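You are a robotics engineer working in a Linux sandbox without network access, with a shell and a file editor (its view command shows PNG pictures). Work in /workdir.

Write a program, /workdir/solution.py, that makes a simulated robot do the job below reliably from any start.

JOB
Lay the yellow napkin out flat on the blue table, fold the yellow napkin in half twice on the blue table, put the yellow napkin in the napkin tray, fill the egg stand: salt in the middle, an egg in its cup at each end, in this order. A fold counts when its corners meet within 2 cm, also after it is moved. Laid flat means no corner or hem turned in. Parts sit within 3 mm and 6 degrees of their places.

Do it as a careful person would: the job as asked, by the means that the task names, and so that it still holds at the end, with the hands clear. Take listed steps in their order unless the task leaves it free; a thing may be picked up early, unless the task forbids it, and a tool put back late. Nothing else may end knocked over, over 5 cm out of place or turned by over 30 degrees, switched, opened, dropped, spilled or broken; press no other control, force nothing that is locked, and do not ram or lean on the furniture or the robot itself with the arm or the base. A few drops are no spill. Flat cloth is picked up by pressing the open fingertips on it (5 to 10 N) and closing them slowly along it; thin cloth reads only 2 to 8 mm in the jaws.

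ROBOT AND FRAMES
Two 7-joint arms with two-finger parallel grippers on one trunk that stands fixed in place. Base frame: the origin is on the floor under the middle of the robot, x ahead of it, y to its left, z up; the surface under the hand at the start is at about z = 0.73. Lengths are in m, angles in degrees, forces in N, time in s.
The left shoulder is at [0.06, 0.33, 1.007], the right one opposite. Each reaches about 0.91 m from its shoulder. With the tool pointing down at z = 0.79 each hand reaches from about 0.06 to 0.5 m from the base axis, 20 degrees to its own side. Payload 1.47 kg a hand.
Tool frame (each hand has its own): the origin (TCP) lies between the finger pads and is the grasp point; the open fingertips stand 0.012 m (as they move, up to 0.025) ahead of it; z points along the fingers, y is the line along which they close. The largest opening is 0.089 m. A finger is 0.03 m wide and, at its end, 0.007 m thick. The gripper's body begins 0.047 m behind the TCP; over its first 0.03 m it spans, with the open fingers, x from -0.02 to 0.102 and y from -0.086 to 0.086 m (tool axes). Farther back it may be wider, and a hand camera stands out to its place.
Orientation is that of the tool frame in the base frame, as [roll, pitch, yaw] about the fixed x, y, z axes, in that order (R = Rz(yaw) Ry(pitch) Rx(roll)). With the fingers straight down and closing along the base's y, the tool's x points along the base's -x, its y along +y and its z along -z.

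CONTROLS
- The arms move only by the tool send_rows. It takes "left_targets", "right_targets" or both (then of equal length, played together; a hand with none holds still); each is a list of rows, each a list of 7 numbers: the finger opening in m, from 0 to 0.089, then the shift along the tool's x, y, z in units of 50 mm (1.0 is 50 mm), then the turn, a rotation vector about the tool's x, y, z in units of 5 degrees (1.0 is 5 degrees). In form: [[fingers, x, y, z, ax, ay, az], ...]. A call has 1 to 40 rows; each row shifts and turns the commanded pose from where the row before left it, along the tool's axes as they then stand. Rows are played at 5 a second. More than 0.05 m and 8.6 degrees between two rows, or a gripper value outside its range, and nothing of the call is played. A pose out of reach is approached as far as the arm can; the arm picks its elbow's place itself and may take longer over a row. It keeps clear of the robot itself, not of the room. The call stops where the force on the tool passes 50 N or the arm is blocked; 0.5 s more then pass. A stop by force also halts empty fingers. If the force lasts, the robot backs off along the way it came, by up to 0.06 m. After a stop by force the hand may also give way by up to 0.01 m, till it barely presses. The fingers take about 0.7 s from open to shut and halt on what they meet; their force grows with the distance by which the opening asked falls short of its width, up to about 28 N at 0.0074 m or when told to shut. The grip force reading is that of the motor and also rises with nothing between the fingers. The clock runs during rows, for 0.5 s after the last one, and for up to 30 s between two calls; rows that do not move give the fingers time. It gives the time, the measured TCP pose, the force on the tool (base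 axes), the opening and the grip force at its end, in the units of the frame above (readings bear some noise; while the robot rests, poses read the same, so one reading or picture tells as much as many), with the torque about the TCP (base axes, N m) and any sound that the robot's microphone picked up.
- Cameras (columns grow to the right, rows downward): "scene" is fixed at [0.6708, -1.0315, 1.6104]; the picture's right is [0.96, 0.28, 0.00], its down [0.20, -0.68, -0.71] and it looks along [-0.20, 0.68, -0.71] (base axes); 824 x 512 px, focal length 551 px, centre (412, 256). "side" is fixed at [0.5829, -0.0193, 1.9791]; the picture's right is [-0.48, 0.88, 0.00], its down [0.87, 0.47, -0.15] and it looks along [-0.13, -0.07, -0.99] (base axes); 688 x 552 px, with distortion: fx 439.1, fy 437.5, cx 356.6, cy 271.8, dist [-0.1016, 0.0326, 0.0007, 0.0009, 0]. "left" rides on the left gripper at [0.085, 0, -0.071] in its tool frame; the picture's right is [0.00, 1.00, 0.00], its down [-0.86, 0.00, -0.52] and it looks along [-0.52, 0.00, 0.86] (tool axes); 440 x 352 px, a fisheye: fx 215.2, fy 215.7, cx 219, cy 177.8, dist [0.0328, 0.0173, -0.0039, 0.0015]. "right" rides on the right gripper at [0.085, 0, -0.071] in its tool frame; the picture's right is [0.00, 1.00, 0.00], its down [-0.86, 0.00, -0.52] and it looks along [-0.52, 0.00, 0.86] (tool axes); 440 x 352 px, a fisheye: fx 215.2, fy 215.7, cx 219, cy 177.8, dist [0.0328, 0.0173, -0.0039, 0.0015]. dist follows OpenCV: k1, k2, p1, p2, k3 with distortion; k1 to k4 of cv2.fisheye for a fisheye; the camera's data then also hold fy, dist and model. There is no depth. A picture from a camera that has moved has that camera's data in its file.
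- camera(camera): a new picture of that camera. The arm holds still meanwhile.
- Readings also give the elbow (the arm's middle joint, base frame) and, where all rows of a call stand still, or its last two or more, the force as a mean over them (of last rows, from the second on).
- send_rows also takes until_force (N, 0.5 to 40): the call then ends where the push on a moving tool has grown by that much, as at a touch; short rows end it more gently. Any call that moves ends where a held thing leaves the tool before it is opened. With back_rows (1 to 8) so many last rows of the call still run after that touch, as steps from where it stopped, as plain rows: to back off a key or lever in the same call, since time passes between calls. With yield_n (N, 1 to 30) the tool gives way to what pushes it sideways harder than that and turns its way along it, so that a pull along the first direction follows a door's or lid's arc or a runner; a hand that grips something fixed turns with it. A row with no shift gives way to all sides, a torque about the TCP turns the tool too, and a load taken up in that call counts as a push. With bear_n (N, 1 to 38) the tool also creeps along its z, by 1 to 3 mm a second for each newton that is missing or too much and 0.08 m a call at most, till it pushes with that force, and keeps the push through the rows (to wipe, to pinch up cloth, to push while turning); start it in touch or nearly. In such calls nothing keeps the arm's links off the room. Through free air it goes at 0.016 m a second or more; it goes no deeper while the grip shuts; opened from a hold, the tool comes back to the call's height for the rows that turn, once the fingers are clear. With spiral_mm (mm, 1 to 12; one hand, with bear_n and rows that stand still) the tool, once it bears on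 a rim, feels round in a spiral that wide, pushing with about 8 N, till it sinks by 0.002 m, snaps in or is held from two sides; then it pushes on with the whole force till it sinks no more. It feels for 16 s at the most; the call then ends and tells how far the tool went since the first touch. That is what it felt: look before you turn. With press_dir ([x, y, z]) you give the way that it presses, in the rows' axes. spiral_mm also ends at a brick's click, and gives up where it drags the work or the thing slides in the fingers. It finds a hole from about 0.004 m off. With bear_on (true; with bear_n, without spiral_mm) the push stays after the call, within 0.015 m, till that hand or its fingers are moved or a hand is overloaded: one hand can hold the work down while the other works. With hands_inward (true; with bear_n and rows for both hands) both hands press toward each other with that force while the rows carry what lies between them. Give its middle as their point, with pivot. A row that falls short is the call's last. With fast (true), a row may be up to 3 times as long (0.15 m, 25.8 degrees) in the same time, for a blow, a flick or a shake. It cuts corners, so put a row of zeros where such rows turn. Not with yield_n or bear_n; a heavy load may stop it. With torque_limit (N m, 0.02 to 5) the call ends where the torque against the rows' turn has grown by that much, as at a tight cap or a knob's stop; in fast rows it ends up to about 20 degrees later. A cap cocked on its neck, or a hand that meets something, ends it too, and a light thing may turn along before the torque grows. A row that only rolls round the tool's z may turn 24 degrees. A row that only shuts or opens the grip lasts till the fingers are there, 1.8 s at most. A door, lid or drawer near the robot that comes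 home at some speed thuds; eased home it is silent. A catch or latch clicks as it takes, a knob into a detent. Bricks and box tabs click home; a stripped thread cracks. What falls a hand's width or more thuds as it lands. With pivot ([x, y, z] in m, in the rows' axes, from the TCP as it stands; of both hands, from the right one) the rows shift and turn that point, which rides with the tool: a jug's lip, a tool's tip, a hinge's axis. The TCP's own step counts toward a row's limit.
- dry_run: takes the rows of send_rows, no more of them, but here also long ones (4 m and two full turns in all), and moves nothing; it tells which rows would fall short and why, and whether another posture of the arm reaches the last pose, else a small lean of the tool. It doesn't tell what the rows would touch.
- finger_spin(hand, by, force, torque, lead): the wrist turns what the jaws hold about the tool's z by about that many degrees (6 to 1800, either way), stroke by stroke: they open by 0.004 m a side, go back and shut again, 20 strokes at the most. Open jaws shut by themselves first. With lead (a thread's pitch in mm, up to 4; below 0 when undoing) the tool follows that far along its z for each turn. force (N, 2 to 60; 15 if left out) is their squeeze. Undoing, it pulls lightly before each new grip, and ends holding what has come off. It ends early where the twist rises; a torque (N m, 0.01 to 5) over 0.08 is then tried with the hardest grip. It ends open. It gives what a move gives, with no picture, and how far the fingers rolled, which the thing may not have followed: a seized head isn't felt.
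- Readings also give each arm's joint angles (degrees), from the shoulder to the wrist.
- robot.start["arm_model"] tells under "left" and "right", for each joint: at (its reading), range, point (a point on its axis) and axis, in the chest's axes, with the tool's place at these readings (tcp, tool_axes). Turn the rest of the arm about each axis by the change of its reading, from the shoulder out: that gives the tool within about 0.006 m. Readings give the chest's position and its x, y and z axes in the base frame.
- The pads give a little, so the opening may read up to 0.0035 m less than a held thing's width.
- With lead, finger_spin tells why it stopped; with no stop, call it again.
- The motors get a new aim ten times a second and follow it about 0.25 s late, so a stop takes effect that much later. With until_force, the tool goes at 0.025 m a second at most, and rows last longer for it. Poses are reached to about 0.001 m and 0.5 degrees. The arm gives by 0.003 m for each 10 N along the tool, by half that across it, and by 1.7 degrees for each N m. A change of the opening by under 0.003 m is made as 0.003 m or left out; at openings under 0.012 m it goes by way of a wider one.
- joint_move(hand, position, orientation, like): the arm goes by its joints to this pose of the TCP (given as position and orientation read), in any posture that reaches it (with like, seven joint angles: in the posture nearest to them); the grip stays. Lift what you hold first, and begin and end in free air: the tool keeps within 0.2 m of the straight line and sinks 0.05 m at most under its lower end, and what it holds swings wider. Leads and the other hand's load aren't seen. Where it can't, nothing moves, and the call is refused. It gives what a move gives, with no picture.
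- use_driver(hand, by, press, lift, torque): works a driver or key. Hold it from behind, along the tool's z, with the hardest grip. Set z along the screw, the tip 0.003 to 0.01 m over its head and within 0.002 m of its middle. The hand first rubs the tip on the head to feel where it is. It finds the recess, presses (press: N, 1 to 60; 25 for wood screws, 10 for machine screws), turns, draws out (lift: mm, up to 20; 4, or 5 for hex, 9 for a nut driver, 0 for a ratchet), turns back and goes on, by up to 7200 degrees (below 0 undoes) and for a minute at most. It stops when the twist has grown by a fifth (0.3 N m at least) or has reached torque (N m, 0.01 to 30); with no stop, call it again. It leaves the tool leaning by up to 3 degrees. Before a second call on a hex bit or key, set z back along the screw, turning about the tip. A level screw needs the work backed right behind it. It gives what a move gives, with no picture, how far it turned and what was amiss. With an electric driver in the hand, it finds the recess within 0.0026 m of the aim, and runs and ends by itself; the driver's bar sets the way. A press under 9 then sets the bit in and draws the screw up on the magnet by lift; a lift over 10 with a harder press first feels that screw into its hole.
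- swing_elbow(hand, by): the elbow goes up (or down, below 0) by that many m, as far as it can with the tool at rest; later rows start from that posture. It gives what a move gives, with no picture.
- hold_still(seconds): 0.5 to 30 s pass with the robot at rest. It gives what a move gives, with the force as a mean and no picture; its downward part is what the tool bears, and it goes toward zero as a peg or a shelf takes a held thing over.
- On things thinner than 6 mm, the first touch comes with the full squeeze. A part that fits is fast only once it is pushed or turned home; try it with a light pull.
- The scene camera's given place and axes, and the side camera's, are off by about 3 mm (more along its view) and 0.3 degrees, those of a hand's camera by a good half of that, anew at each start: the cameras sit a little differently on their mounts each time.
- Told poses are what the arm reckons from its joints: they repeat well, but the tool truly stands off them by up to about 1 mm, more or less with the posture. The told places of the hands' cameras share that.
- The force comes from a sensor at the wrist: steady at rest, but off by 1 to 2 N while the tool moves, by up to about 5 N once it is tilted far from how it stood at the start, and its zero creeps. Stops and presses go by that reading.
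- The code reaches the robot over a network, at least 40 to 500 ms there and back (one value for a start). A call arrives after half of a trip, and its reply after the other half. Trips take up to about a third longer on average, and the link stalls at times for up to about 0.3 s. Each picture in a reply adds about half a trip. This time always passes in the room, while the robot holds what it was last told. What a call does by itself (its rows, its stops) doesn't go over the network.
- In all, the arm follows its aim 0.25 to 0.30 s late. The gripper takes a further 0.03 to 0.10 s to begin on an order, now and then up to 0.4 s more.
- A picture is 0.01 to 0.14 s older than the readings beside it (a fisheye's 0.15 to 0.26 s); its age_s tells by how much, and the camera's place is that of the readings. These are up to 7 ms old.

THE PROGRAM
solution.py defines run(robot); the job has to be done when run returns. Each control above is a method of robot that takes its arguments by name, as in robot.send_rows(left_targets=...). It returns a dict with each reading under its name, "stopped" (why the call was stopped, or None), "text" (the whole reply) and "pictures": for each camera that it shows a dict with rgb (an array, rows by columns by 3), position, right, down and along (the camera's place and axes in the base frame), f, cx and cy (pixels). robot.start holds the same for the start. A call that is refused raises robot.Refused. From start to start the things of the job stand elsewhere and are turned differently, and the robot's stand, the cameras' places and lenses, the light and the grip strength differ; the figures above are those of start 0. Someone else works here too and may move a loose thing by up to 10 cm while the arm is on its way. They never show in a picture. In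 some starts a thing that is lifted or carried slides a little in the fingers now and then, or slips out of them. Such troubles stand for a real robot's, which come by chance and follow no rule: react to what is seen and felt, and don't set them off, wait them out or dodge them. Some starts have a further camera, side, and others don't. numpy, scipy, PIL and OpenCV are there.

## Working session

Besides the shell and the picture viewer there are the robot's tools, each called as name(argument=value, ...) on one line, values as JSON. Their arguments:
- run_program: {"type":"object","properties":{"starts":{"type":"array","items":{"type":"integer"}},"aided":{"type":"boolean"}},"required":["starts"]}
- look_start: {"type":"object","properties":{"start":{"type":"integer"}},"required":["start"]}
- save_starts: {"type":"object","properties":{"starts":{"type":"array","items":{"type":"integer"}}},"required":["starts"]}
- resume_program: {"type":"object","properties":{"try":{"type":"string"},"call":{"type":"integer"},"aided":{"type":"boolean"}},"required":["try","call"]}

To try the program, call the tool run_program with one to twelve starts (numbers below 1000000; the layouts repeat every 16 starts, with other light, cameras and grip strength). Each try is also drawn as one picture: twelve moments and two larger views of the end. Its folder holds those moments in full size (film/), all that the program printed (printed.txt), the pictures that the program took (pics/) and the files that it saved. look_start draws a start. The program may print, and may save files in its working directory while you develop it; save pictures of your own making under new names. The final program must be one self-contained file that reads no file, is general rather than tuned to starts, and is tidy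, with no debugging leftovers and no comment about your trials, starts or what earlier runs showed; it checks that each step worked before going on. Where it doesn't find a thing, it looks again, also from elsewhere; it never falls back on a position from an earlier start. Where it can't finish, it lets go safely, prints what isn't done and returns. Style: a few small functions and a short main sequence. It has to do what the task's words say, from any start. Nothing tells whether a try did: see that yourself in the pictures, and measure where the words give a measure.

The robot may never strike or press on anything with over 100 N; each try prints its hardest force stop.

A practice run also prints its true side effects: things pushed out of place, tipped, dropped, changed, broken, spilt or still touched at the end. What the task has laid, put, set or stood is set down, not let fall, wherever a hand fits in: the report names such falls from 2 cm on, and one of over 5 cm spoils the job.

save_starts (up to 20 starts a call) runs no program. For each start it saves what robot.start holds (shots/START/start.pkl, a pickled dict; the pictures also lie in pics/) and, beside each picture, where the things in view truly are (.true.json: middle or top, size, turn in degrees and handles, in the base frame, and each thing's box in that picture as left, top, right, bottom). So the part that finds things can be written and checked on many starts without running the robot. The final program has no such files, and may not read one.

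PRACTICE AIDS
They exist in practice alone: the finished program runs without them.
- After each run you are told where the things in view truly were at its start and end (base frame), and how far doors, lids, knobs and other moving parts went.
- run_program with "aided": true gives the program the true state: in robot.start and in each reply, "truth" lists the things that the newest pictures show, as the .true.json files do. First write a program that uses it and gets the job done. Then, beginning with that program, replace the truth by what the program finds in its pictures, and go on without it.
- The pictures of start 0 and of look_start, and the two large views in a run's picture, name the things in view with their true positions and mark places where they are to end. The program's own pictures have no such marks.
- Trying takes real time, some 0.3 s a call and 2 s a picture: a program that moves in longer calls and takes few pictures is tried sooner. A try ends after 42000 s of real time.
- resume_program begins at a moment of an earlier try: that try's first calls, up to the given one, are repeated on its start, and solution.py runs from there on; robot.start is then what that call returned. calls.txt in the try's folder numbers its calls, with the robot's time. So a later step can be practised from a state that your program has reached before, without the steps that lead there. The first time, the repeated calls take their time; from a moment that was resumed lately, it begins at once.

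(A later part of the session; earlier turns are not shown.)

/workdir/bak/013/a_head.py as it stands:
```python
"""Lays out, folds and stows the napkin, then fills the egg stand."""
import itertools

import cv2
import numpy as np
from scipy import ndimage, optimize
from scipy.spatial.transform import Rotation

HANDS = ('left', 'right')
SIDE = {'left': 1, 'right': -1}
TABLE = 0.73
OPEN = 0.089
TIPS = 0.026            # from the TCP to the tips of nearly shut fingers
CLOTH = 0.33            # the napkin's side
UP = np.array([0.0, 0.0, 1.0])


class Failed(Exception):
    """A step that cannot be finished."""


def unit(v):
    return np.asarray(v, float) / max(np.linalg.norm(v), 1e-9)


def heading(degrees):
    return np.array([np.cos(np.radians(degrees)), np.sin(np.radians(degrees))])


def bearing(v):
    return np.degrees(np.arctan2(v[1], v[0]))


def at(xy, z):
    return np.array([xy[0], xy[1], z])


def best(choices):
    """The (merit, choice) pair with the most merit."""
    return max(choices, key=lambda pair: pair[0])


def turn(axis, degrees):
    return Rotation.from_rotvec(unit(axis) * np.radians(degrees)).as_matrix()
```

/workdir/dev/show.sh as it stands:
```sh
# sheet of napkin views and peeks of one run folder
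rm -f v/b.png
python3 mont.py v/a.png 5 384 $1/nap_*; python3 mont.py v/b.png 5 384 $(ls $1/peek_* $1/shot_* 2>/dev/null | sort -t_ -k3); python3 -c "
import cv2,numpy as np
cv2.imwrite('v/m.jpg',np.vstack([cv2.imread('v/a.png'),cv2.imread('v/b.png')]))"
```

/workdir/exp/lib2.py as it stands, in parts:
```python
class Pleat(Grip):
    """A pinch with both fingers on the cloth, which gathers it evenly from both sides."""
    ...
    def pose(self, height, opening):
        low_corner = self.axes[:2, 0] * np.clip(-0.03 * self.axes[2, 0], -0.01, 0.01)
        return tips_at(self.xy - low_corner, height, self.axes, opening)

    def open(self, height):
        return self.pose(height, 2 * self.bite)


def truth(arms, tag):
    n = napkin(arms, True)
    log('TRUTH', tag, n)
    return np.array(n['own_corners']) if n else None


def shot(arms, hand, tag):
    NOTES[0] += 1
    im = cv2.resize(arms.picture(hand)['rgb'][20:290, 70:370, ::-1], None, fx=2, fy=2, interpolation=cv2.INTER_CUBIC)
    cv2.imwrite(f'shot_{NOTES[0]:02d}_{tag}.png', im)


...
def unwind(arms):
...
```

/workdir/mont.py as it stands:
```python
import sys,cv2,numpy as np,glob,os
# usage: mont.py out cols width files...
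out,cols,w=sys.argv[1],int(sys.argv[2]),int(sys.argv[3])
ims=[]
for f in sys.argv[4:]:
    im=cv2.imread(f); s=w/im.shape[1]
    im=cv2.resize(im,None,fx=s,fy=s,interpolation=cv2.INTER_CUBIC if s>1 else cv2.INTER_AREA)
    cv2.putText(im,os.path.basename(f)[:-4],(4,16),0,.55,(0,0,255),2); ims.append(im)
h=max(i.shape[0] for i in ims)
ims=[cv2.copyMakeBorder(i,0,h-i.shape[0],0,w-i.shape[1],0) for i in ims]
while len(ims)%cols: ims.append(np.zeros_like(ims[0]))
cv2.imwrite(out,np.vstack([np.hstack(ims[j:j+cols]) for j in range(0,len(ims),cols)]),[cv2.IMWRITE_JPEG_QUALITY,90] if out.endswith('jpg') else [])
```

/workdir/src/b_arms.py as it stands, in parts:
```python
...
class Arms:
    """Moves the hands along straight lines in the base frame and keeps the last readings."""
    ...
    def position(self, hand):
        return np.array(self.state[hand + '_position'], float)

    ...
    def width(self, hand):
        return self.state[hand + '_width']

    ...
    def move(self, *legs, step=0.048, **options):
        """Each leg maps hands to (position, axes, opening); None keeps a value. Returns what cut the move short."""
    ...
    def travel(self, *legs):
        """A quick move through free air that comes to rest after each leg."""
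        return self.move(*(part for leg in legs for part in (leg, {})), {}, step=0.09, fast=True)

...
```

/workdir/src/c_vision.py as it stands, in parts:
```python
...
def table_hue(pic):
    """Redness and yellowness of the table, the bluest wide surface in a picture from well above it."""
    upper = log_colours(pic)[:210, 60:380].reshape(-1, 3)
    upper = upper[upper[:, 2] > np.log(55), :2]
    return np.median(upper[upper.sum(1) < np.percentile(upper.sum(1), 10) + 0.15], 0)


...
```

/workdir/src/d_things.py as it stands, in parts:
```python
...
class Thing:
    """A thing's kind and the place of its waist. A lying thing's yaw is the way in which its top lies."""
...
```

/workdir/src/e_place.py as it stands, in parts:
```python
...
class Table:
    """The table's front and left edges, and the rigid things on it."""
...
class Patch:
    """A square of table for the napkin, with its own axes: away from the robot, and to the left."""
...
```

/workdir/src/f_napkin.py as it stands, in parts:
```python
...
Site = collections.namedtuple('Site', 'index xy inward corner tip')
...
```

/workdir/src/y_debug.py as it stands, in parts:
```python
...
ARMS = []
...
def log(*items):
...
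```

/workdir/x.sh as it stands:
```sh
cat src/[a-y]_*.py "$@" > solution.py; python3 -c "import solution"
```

View /workdir/v/m.jpg

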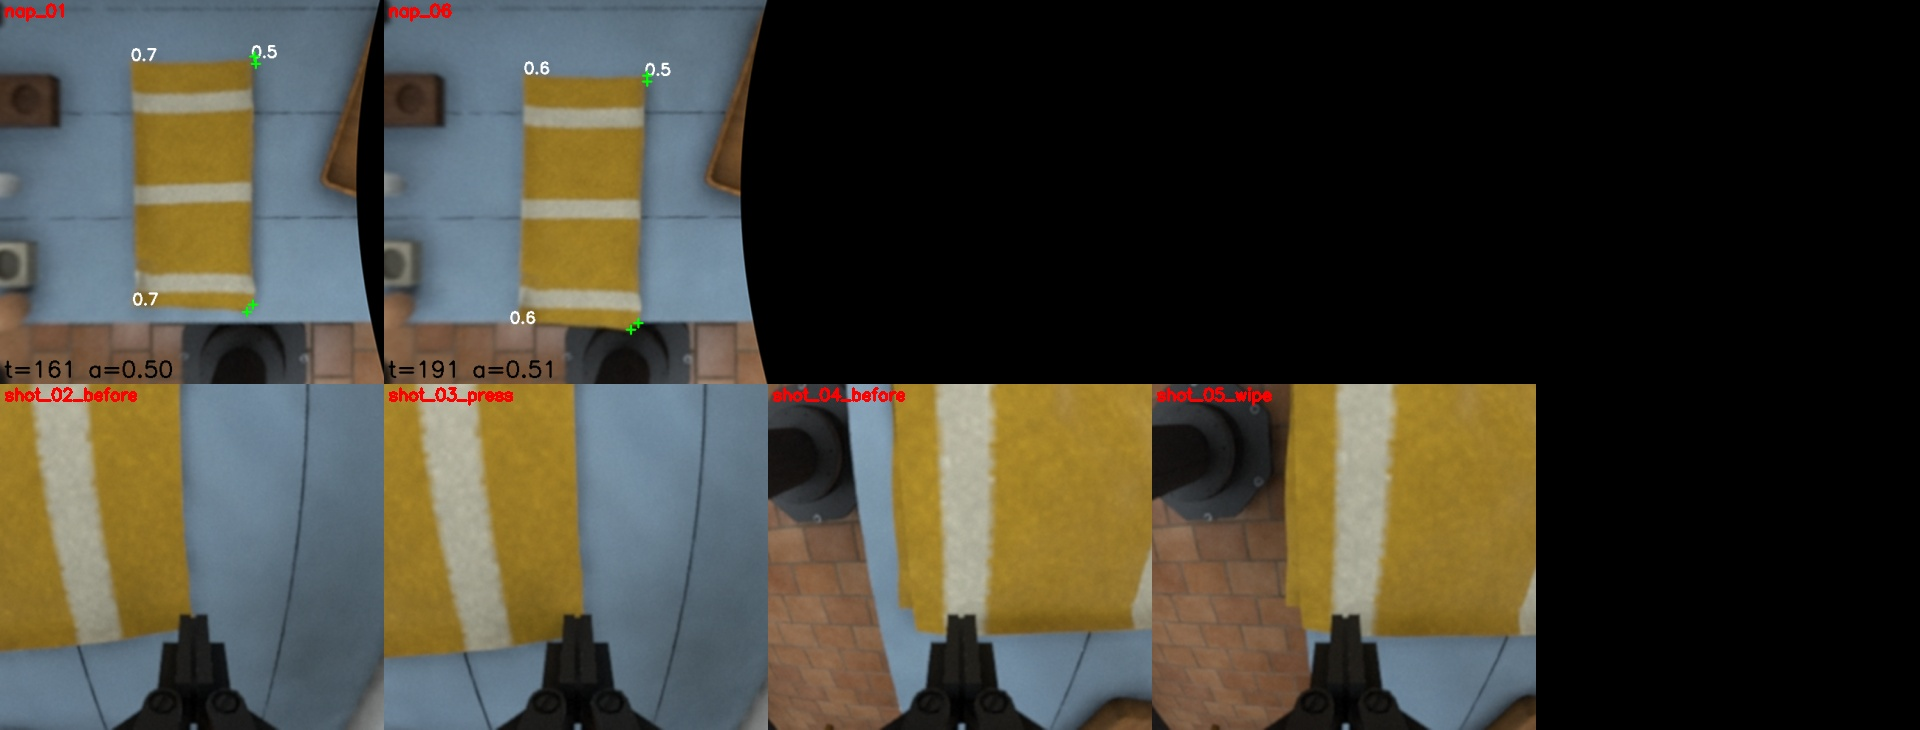

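```bash
cd /workdir
cat >> exp/lib2.py <<'E'


def quick(robot):
    """start() without the survey, for layout 12"""
    arms = Arms(robot)
    ARMS.append(arms)
    table = Table.__new__(Table)
    table.front, table.left = 0.42, 0.445
    table.things = [Thing('tray', (0.678, -0.331), -109), Thing('stand', (0.715, 0.27), 90), Thing('holder', (0.5, 0.27), 90),
                    Thing('salt', (0.603, 0.241)), Thing('egg', (0.442, 0.225))]
    arms.hue['right'] = table_hue(robot.start['pictures']['right'])
    return arms, table, Patch((0.605, -0.02), 0)
E
cat > exp/e22.py <<'E'


start = quick


def main(arms, table, patch):
    unwind(arms)
    for x, opening, force, rows in ((0.6, 0.08, 8, 12), (0.68, 0.06, 3, 10), (0.515, 0.045, 16, 10)):
        c = truth(arms, 'start')
        y = np.interp(x, c[[1, 0], 0], c[[1, 0], 1]) + 0.024
        g = Pleat('right', Site(0, np.array([x, y]), np.array([1.0, 0]), 0, 0), -90, opening / 2)
        arms.travel({'right': g.open(0.08)})
        arms.move({'right': g.open(0.015)}, {'right': g.open(0.003), 'step': 0.009})
        arms.move({'rows': 7}, bear_n=force)
        z = arms.position('right')[2]
        arms.move({'rows': rows, 'right': (None, None, 0.0)}, bear_n=force)
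        d = truth(arms, 'shut')
        log('TRIAL', opening, force, 'z', z, arms.position('right')[2], 'moved', np.round((d - c)[:, 0] * 1000), np.array([arms.width('right')]))
        shot(arms, 'right', 'shut')
        arms.move({'right': g.pose(0.03, 0)}, step=0.012)
        shot(arms, 'right', 'lift')
        log('lifted', np.round((truth(arms, 'lift') - c)[:, 0] * 1000), np.array([arms.width('right')]))
        arms.move({'right': g.pose(0.004, 0)}, step=0.012)
        arms.move({'rows': 2}, {'rows': 6, 'right': (None, None, opening)}, bear_n=6)
        arms.move({'right': g.open(0.04)})
        shot(arms, 'right', 'undone')
    truth(arms, 'end')
E
sh x.sh exp/lib2.py exp/e22.py; sed -i 's#^python3 mont.py v/a.png 5 384 $1/nap_\*;#rm -f v/a.png; python3 mont.py v/a.png 5 384 $1/nap_* 2>/dev/null;#; s#np.vstack(\[cv2.imread(.v/a.png.),cv2.imread(.v/b.png.)\])#np.vstack([i for i in map(cv2.imread,("v/a.png","v/b.png")) if i is not None])#' dev/show.sh; sed -i 's/("v\/a.png","v\/b.png")/(\x27v\/a.png\x27,\x27v\/b.png\x27)/' dev/show.sh; cat dev/show.sh
```

```text
# sheet of napkin views and peeks of one run folder
rm -f v/b.png
rm -f v/a.png; python3 mont.py v/a.png 5 384 $1/nap_* 2>/dev/null; python3 mont.py v/b.png 5 384 $(ls $1/peek_* $1/shot_* 2>/dev/null | sort -t_ -k3); python3 -c "
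import cv2,numpy as np
cv2.imwrite('v/m.jpg',np.vstack([i for i in map(cv2.imread,('v/a.png','v/b.png')) if i is not None]))"
```

resume_program(try="017_start12", call=90, aided=true)

```text
start 12: the program ran to its end; ended at 156 s after 4 calls; force stops 0; side effects: none; picture: runs/022_start12/film.png
truly, at the start (base frame, m): yellow napkin middle [0.696, -0.058, 0.748], its own corners [[0.765, -0.05, 0.731], [0.751, -0.138, 0.738], [0.677, -0.128, 0.738], [0.694, 0.047, 0.731]], 20% lying open; blue table top [0.701, -0.065, 0.73], turned -90.0 degrees; tray top [0.678, -0.331, 0.736], turned -109.0 degrees; egg cup middle [0.597, 0.397, 0.753], turned 177.0 degrees; boiled egg middle [0.516, 0.381, 0.758], turned -133.0 degrees; egg cup middle [0.755, 0.12, 0.753], turned 128.0 degrees; boiled egg middle [0.442, 0.225, 0.758], turned -25.0 degrees; salt shaker middle [0.603, 0.241, 0.76], turned 26.0 degrees; pulp egg holder middle [0.5, 0.27, 0.74], turned -90.0 degrees; napkin tray middle [0.678, -0.331, 0.744], turned -109.0 degrees
truly, at the end (base frame, m): yellow napkin middle [0.603, -0.01, 0.733], its own corners [[0.775, -0.088, 0.741], [0.44, -0.086, 0.74], [0.43, -0.078, 0.731], [0.766, -0.089, 0.732]], 48% lying open; blue table top [0.701, -0.065, 0.73], turned -90.0 degrees; tray top [0.678, -0.331, 0.736], turned -109.0 degrees; egg cup middle [0.597, 0.397, 0.753], turned 177.0 degrees; boiled egg middle [0.516, 0.381, 0.758], turned -133.0 degrees; egg cup middle [0.616, 0.319, 0.753], turned 98.0 degrees; boiled egg middle [0.442, 0.225, 0.758], turned -25.0 degrees; salt shaker middle [0.603, 0.241, 0.76], turned 26.0 degrees; napkin tray middle [0.678, -0.331, 0.744], turned -109.0 degrees; pulp egg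 holder middle [0.5, 0.27, 0.74], turned -90.0 degrees; egg stand middle [0.715, 0.27, 0.74], turned -90.0 degrees
```

```bash
cd /workdir; cat runs/022_start12/log.txt | grep -v -E "joints|TRUTH (shut|lift)" | cut -c1-250; sh dev/show.sh runs/022_start12 2>/dev/null
```

```text
 151.5 UNWOUND right [176.0, -57.0, -91.0, 54.0, -62.0, 108.0, 135.0] [25.0, 32.0, 7.0, 58.0, -4.0, 90.0, 113.0]
 151.5 TRUTH start own=[[0.775, -0.088, 0.741], [0.44, -0.086, 0.74], [0.43, -0.078, 0.731], [0.766, -0.089, 0.732]] top=0.754 open=0.48
 156.0   File "solution.py", line 1552, in main     arms.move({'rows': 7}, bear_n=force)     ~~~~~~~~~^^^^^^^^^^^^^^^^^^^^^^^^^^^   File "solution.py", line 139, in move     for i in range(0, len(next(iter(rows.values()))), 40):                      
```

View /workdir/v/m.jpg

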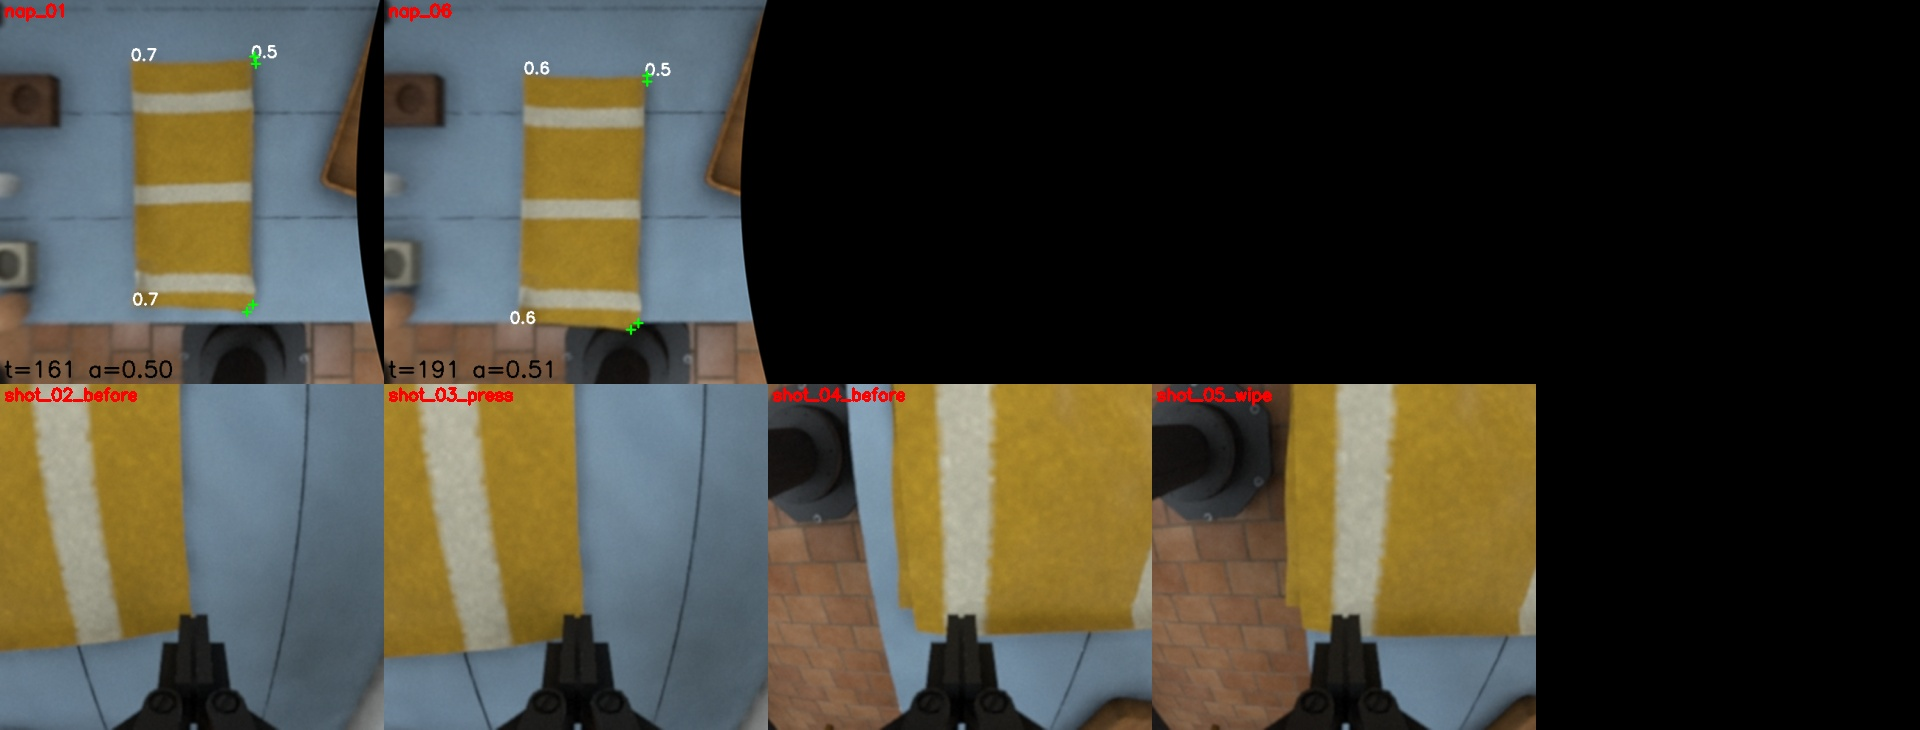

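```bash
cd /workdir; ls; wc -l src/*.py exp/lib2.py exp/e22.py
```

```text
bak
build.sh
dev
exp
mont.py
pics
plot_layouts.py
runs
shots
solution.py
src
start0
v
x.sh
   46 src/a_head.py
  113 src/b_arms.py
   97 src/c_vision.py
  216 src/d_things.py
  366 src/e_place.py
  136 src/f_napkin.py
  274 src/g_cloth.py
   94 src/y_debug.py
   34 src/z_main.py
  196 exp/lib2.py
   27 exp/e22.py
 1599 total
```

```bash
cd /workdir; cat src/a_head.py src/b_arms.py
```

```text
"""Lays out, folds and stows the napkin, then fills the egg stand."""
import collections
import itertools

import cv2
import numpy as np
from scipy import ndimage, optimize, spatial
from scipy.spatial.transform import Rotation

HANDS = ('left', 'right')
SIDE = {'left': 1, 'right': -1}
TABLE = 0.73
OPEN = 0.089
TIPS = 0.026            # from the TCP to the tips of nearly shut fingers
CLOTH = 0.33            # the napkin's side
UP = np.array([0.0, 0.0, 1.0])


class Failed(Exception):
    """A step that cannot be finished."""


def unit(v):
    return np.asarray(v, float) / max(np.linalg.norm(v), 1e-9)


def heading(degrees):
    return np.array([np.cos(np.radians(degrees)), np.sin(np.radians(degrees))])


def bearing(v):
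    return np.degrees(np.arctan2(v[1], v[0]))


def at(xy, z):
    return np.array([xy[0], xy[1], z])


def best(choices):
    """The (merit, choice) pair with the most merit."""
    return max(choices, key=lambda pair: pair[0])


def turn(axis, degrees):
    return Rotation.from_rotvec(unit(axis) * np.radians(degrees)).as_matrix()


# ---------------------------------------------------------------- arms

def down(yaw):
    """Fingers down; at yaw 0 they close along y and the camera is on the robot's side."""
    return turn(UP, yaw) @ np.diag([-1.0, 1.0, -1.0])


def from_shoulder(hand, p):
    return np.asarray(p) - [0.06, 0.33 * SIDE[hand], 1.007]


def in_reach(hand, p, axes):
    pointing = axes[..., 2]
    v = from_shoulder(hand, p) - 0.247 * pointing
    return np.hypot((v * pointing).sum(-1), np.linalg.norm(np.cross(v, pointing), axis=-1) - 0.076) < 0.622


def reaching(hand, p, yaw):
    """Fingers down, leaning outward no more than the reach demands."""
    v = from_shoulder(hand, p)
    choices = Rotation.from_rotvec(np.outer(np.radians(range(0, 80, 2)), unit([v[1], -v[0], 0]))).as_matrix() @ down(yaw)
    return choices[np.argmax(np.r_[in_reach(hand, p, choices)[:-1], True])]


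def pack(hand, p, axes, opening):
    """A pose as numbers to interpolate: position, lean (a rotation vector), the wrist's yaw, opening."""
    axis = np.cross(-UP, axes[:, 2])
    lean = unit(axis) * np.arctan2(np.linalg.norm(axis), -axes[2, 2])
    yaw = bearing(-(Rotation.from_rotvec(-lean).as_matrix() @ axes)[:, 0])
    return np.r_[p, lean, np.radians(SIDE[hand] * ((SIDE[hand] * yaw + 20) % 360 - 20)), opening]


def unpack(v):
    return v[:3], Rotation.from_rotvec(v[3:6]).as_matrix() @ down(np.degrees(v[6])), v[7]


def hand_points(p, axes, opening):
    """Points on the fingers, body and camera of a hand in this pose."""
    fingers = [(x, side * (opening / 2 + out), z) for x in (-0.015, 0, 0.015) for side in (-1, 1)
               for out, z in ((0.007, TIPS), (0.015, 0), (0.03, -0.025), (0.042, -0.047))]
    body = [(x, y, -0.085) for x in (-0.035, 0, 0.035) for y in np.linspace(-0.06, 0.06, 5)]
    camera = [(x, y, z) for x, z in ((0.07, -0.06), (0.102, -0.047), (0.11, -0.085)) for y in (-0.025, 0, 0.025)]
    return p + np.array(fingers + body + camera) @ axes.T


class Arms:
    """Moves the hands along straight lines in the base frame and keeps the last readings."""

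    def __init__(self, robot):
        self.robot = robot
        self.state = dict(robot.start)
        self.grip = {h: min(OPEN, self.state[h + '_width']) for h in HANDS}
        self.lens_offset = {h: np.zeros(3) for h in HANDS}
        self.hue = {}

    def position(self, hand):
        return np.array(self.state[hand + '_position'], float)

    def axes(self, hand):
        return Rotation.from_euler('xyz', self.state[hand + '_orientation'], degrees=True).as_matrix()

    def width(self, hand):
        return self.state[hand + '_width']

    def picture(self, hand):
        self.state.update(self.robot.camera(camera=hand))
        pic = self.state['pictures'][hand]
        return dict(pic, position=pic['position'] + self.axes(hand) @ self.lens_offset[hand],
                    hue=self.hue.setdefault(hand, table_hue(pic)))

    def rows(self, legs, step, swing):
        now = {h: (self.position(h), self.axes(h), self.grip[h]) for h in HANDS if any(h in leg for leg in legs)}
        rows = {h: [] for h in now}
        for leg in legs:
            goal = {h: tuple(old if new is None else new for old, new in
                             itertools.zip_longest(now[h], leg.get(h, ()))) for h in now}
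            ends = {h: (pack(h, *now[h]), pack(h, *goal[h])) for h in now}
            count = max([leg.get('rows', 1)] + [int(np.ceil(max(
                np.linalg.norm((b - a)[:3]) / leg.get('step', step),
                np.degrees(np.hypot(np.linalg.norm((b - a)[3:6]) * 1.3, (b - a)[6] * 1.05)) / swing))) for a, b in ends.values()])
            for h, (a, b) in ends.items():
                for p, axes, opening in map(unpack, np.linspace(a, b, count + 1)[1:]):
                    last_p, last_axes, _ = now[h]
                    twist = Rotation.from_matrix(last_axes.T @ axes).as_rotvec(degrees=True)
                    rows[h].append(np.r_[np.clip(opening, 0, OPEN), last_axes.T @ (p - last_p) / 0.05, twist / 5].tolist())
                    now[h] = (p, axes, opening)
        return rows, {h: pose[0] for h, pose in now.items()}

    def move(self, *legs, step=0.048, **options):
        """Each leg maps hands to (position, axes, opening); None keeps a value. Returns what cut the move short."""
        rows, goals = self.rows(legs, step, 22 if options.get('fast') else 8)
        for i in range(0, len(next(iter(rows.values()))), 40):
            part = {h: r[i:i + 40] for h, r in rows.items()}
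            self.state.update(self.robot.send_rows(**{h + '_targets': r for h, r in part.items()}, **options))
            if self.state['stopped']:
                log('STOP', self.state['stopped'])
                return self.state['stopped']
            self.grip.update({h: r[-1][0] for h, r in part.items()})
        if any(np.linalg.norm(self.position(h) - goal) > 0.015 for h, goal in goals.items()):
            log('SHORT', {h: np.round(self.position(h) - goal, 3).tolist() for h, goal in goals.items()}, repr([l for l in self.state['text'].split('\n') if 'short' in l]))
            return 'out of reach'

    def travel(self, *legs):
        """A quick move through free air that comes to rest after each leg."""
        return self.move(*(part for leg in legs for part in (leg, {})), {}, step=0.09, fast=True)

    def can(self, *legs):
        rows, _ = self.rows(legs, 0.09, 22)
        text = self.robot.dry_run(**{h + '_targets': r[:40] for h, r in rows.items()})['text']
        if 'fall short' in text:
            log('CANNOT', text)
        return 'fall short' not in text
```

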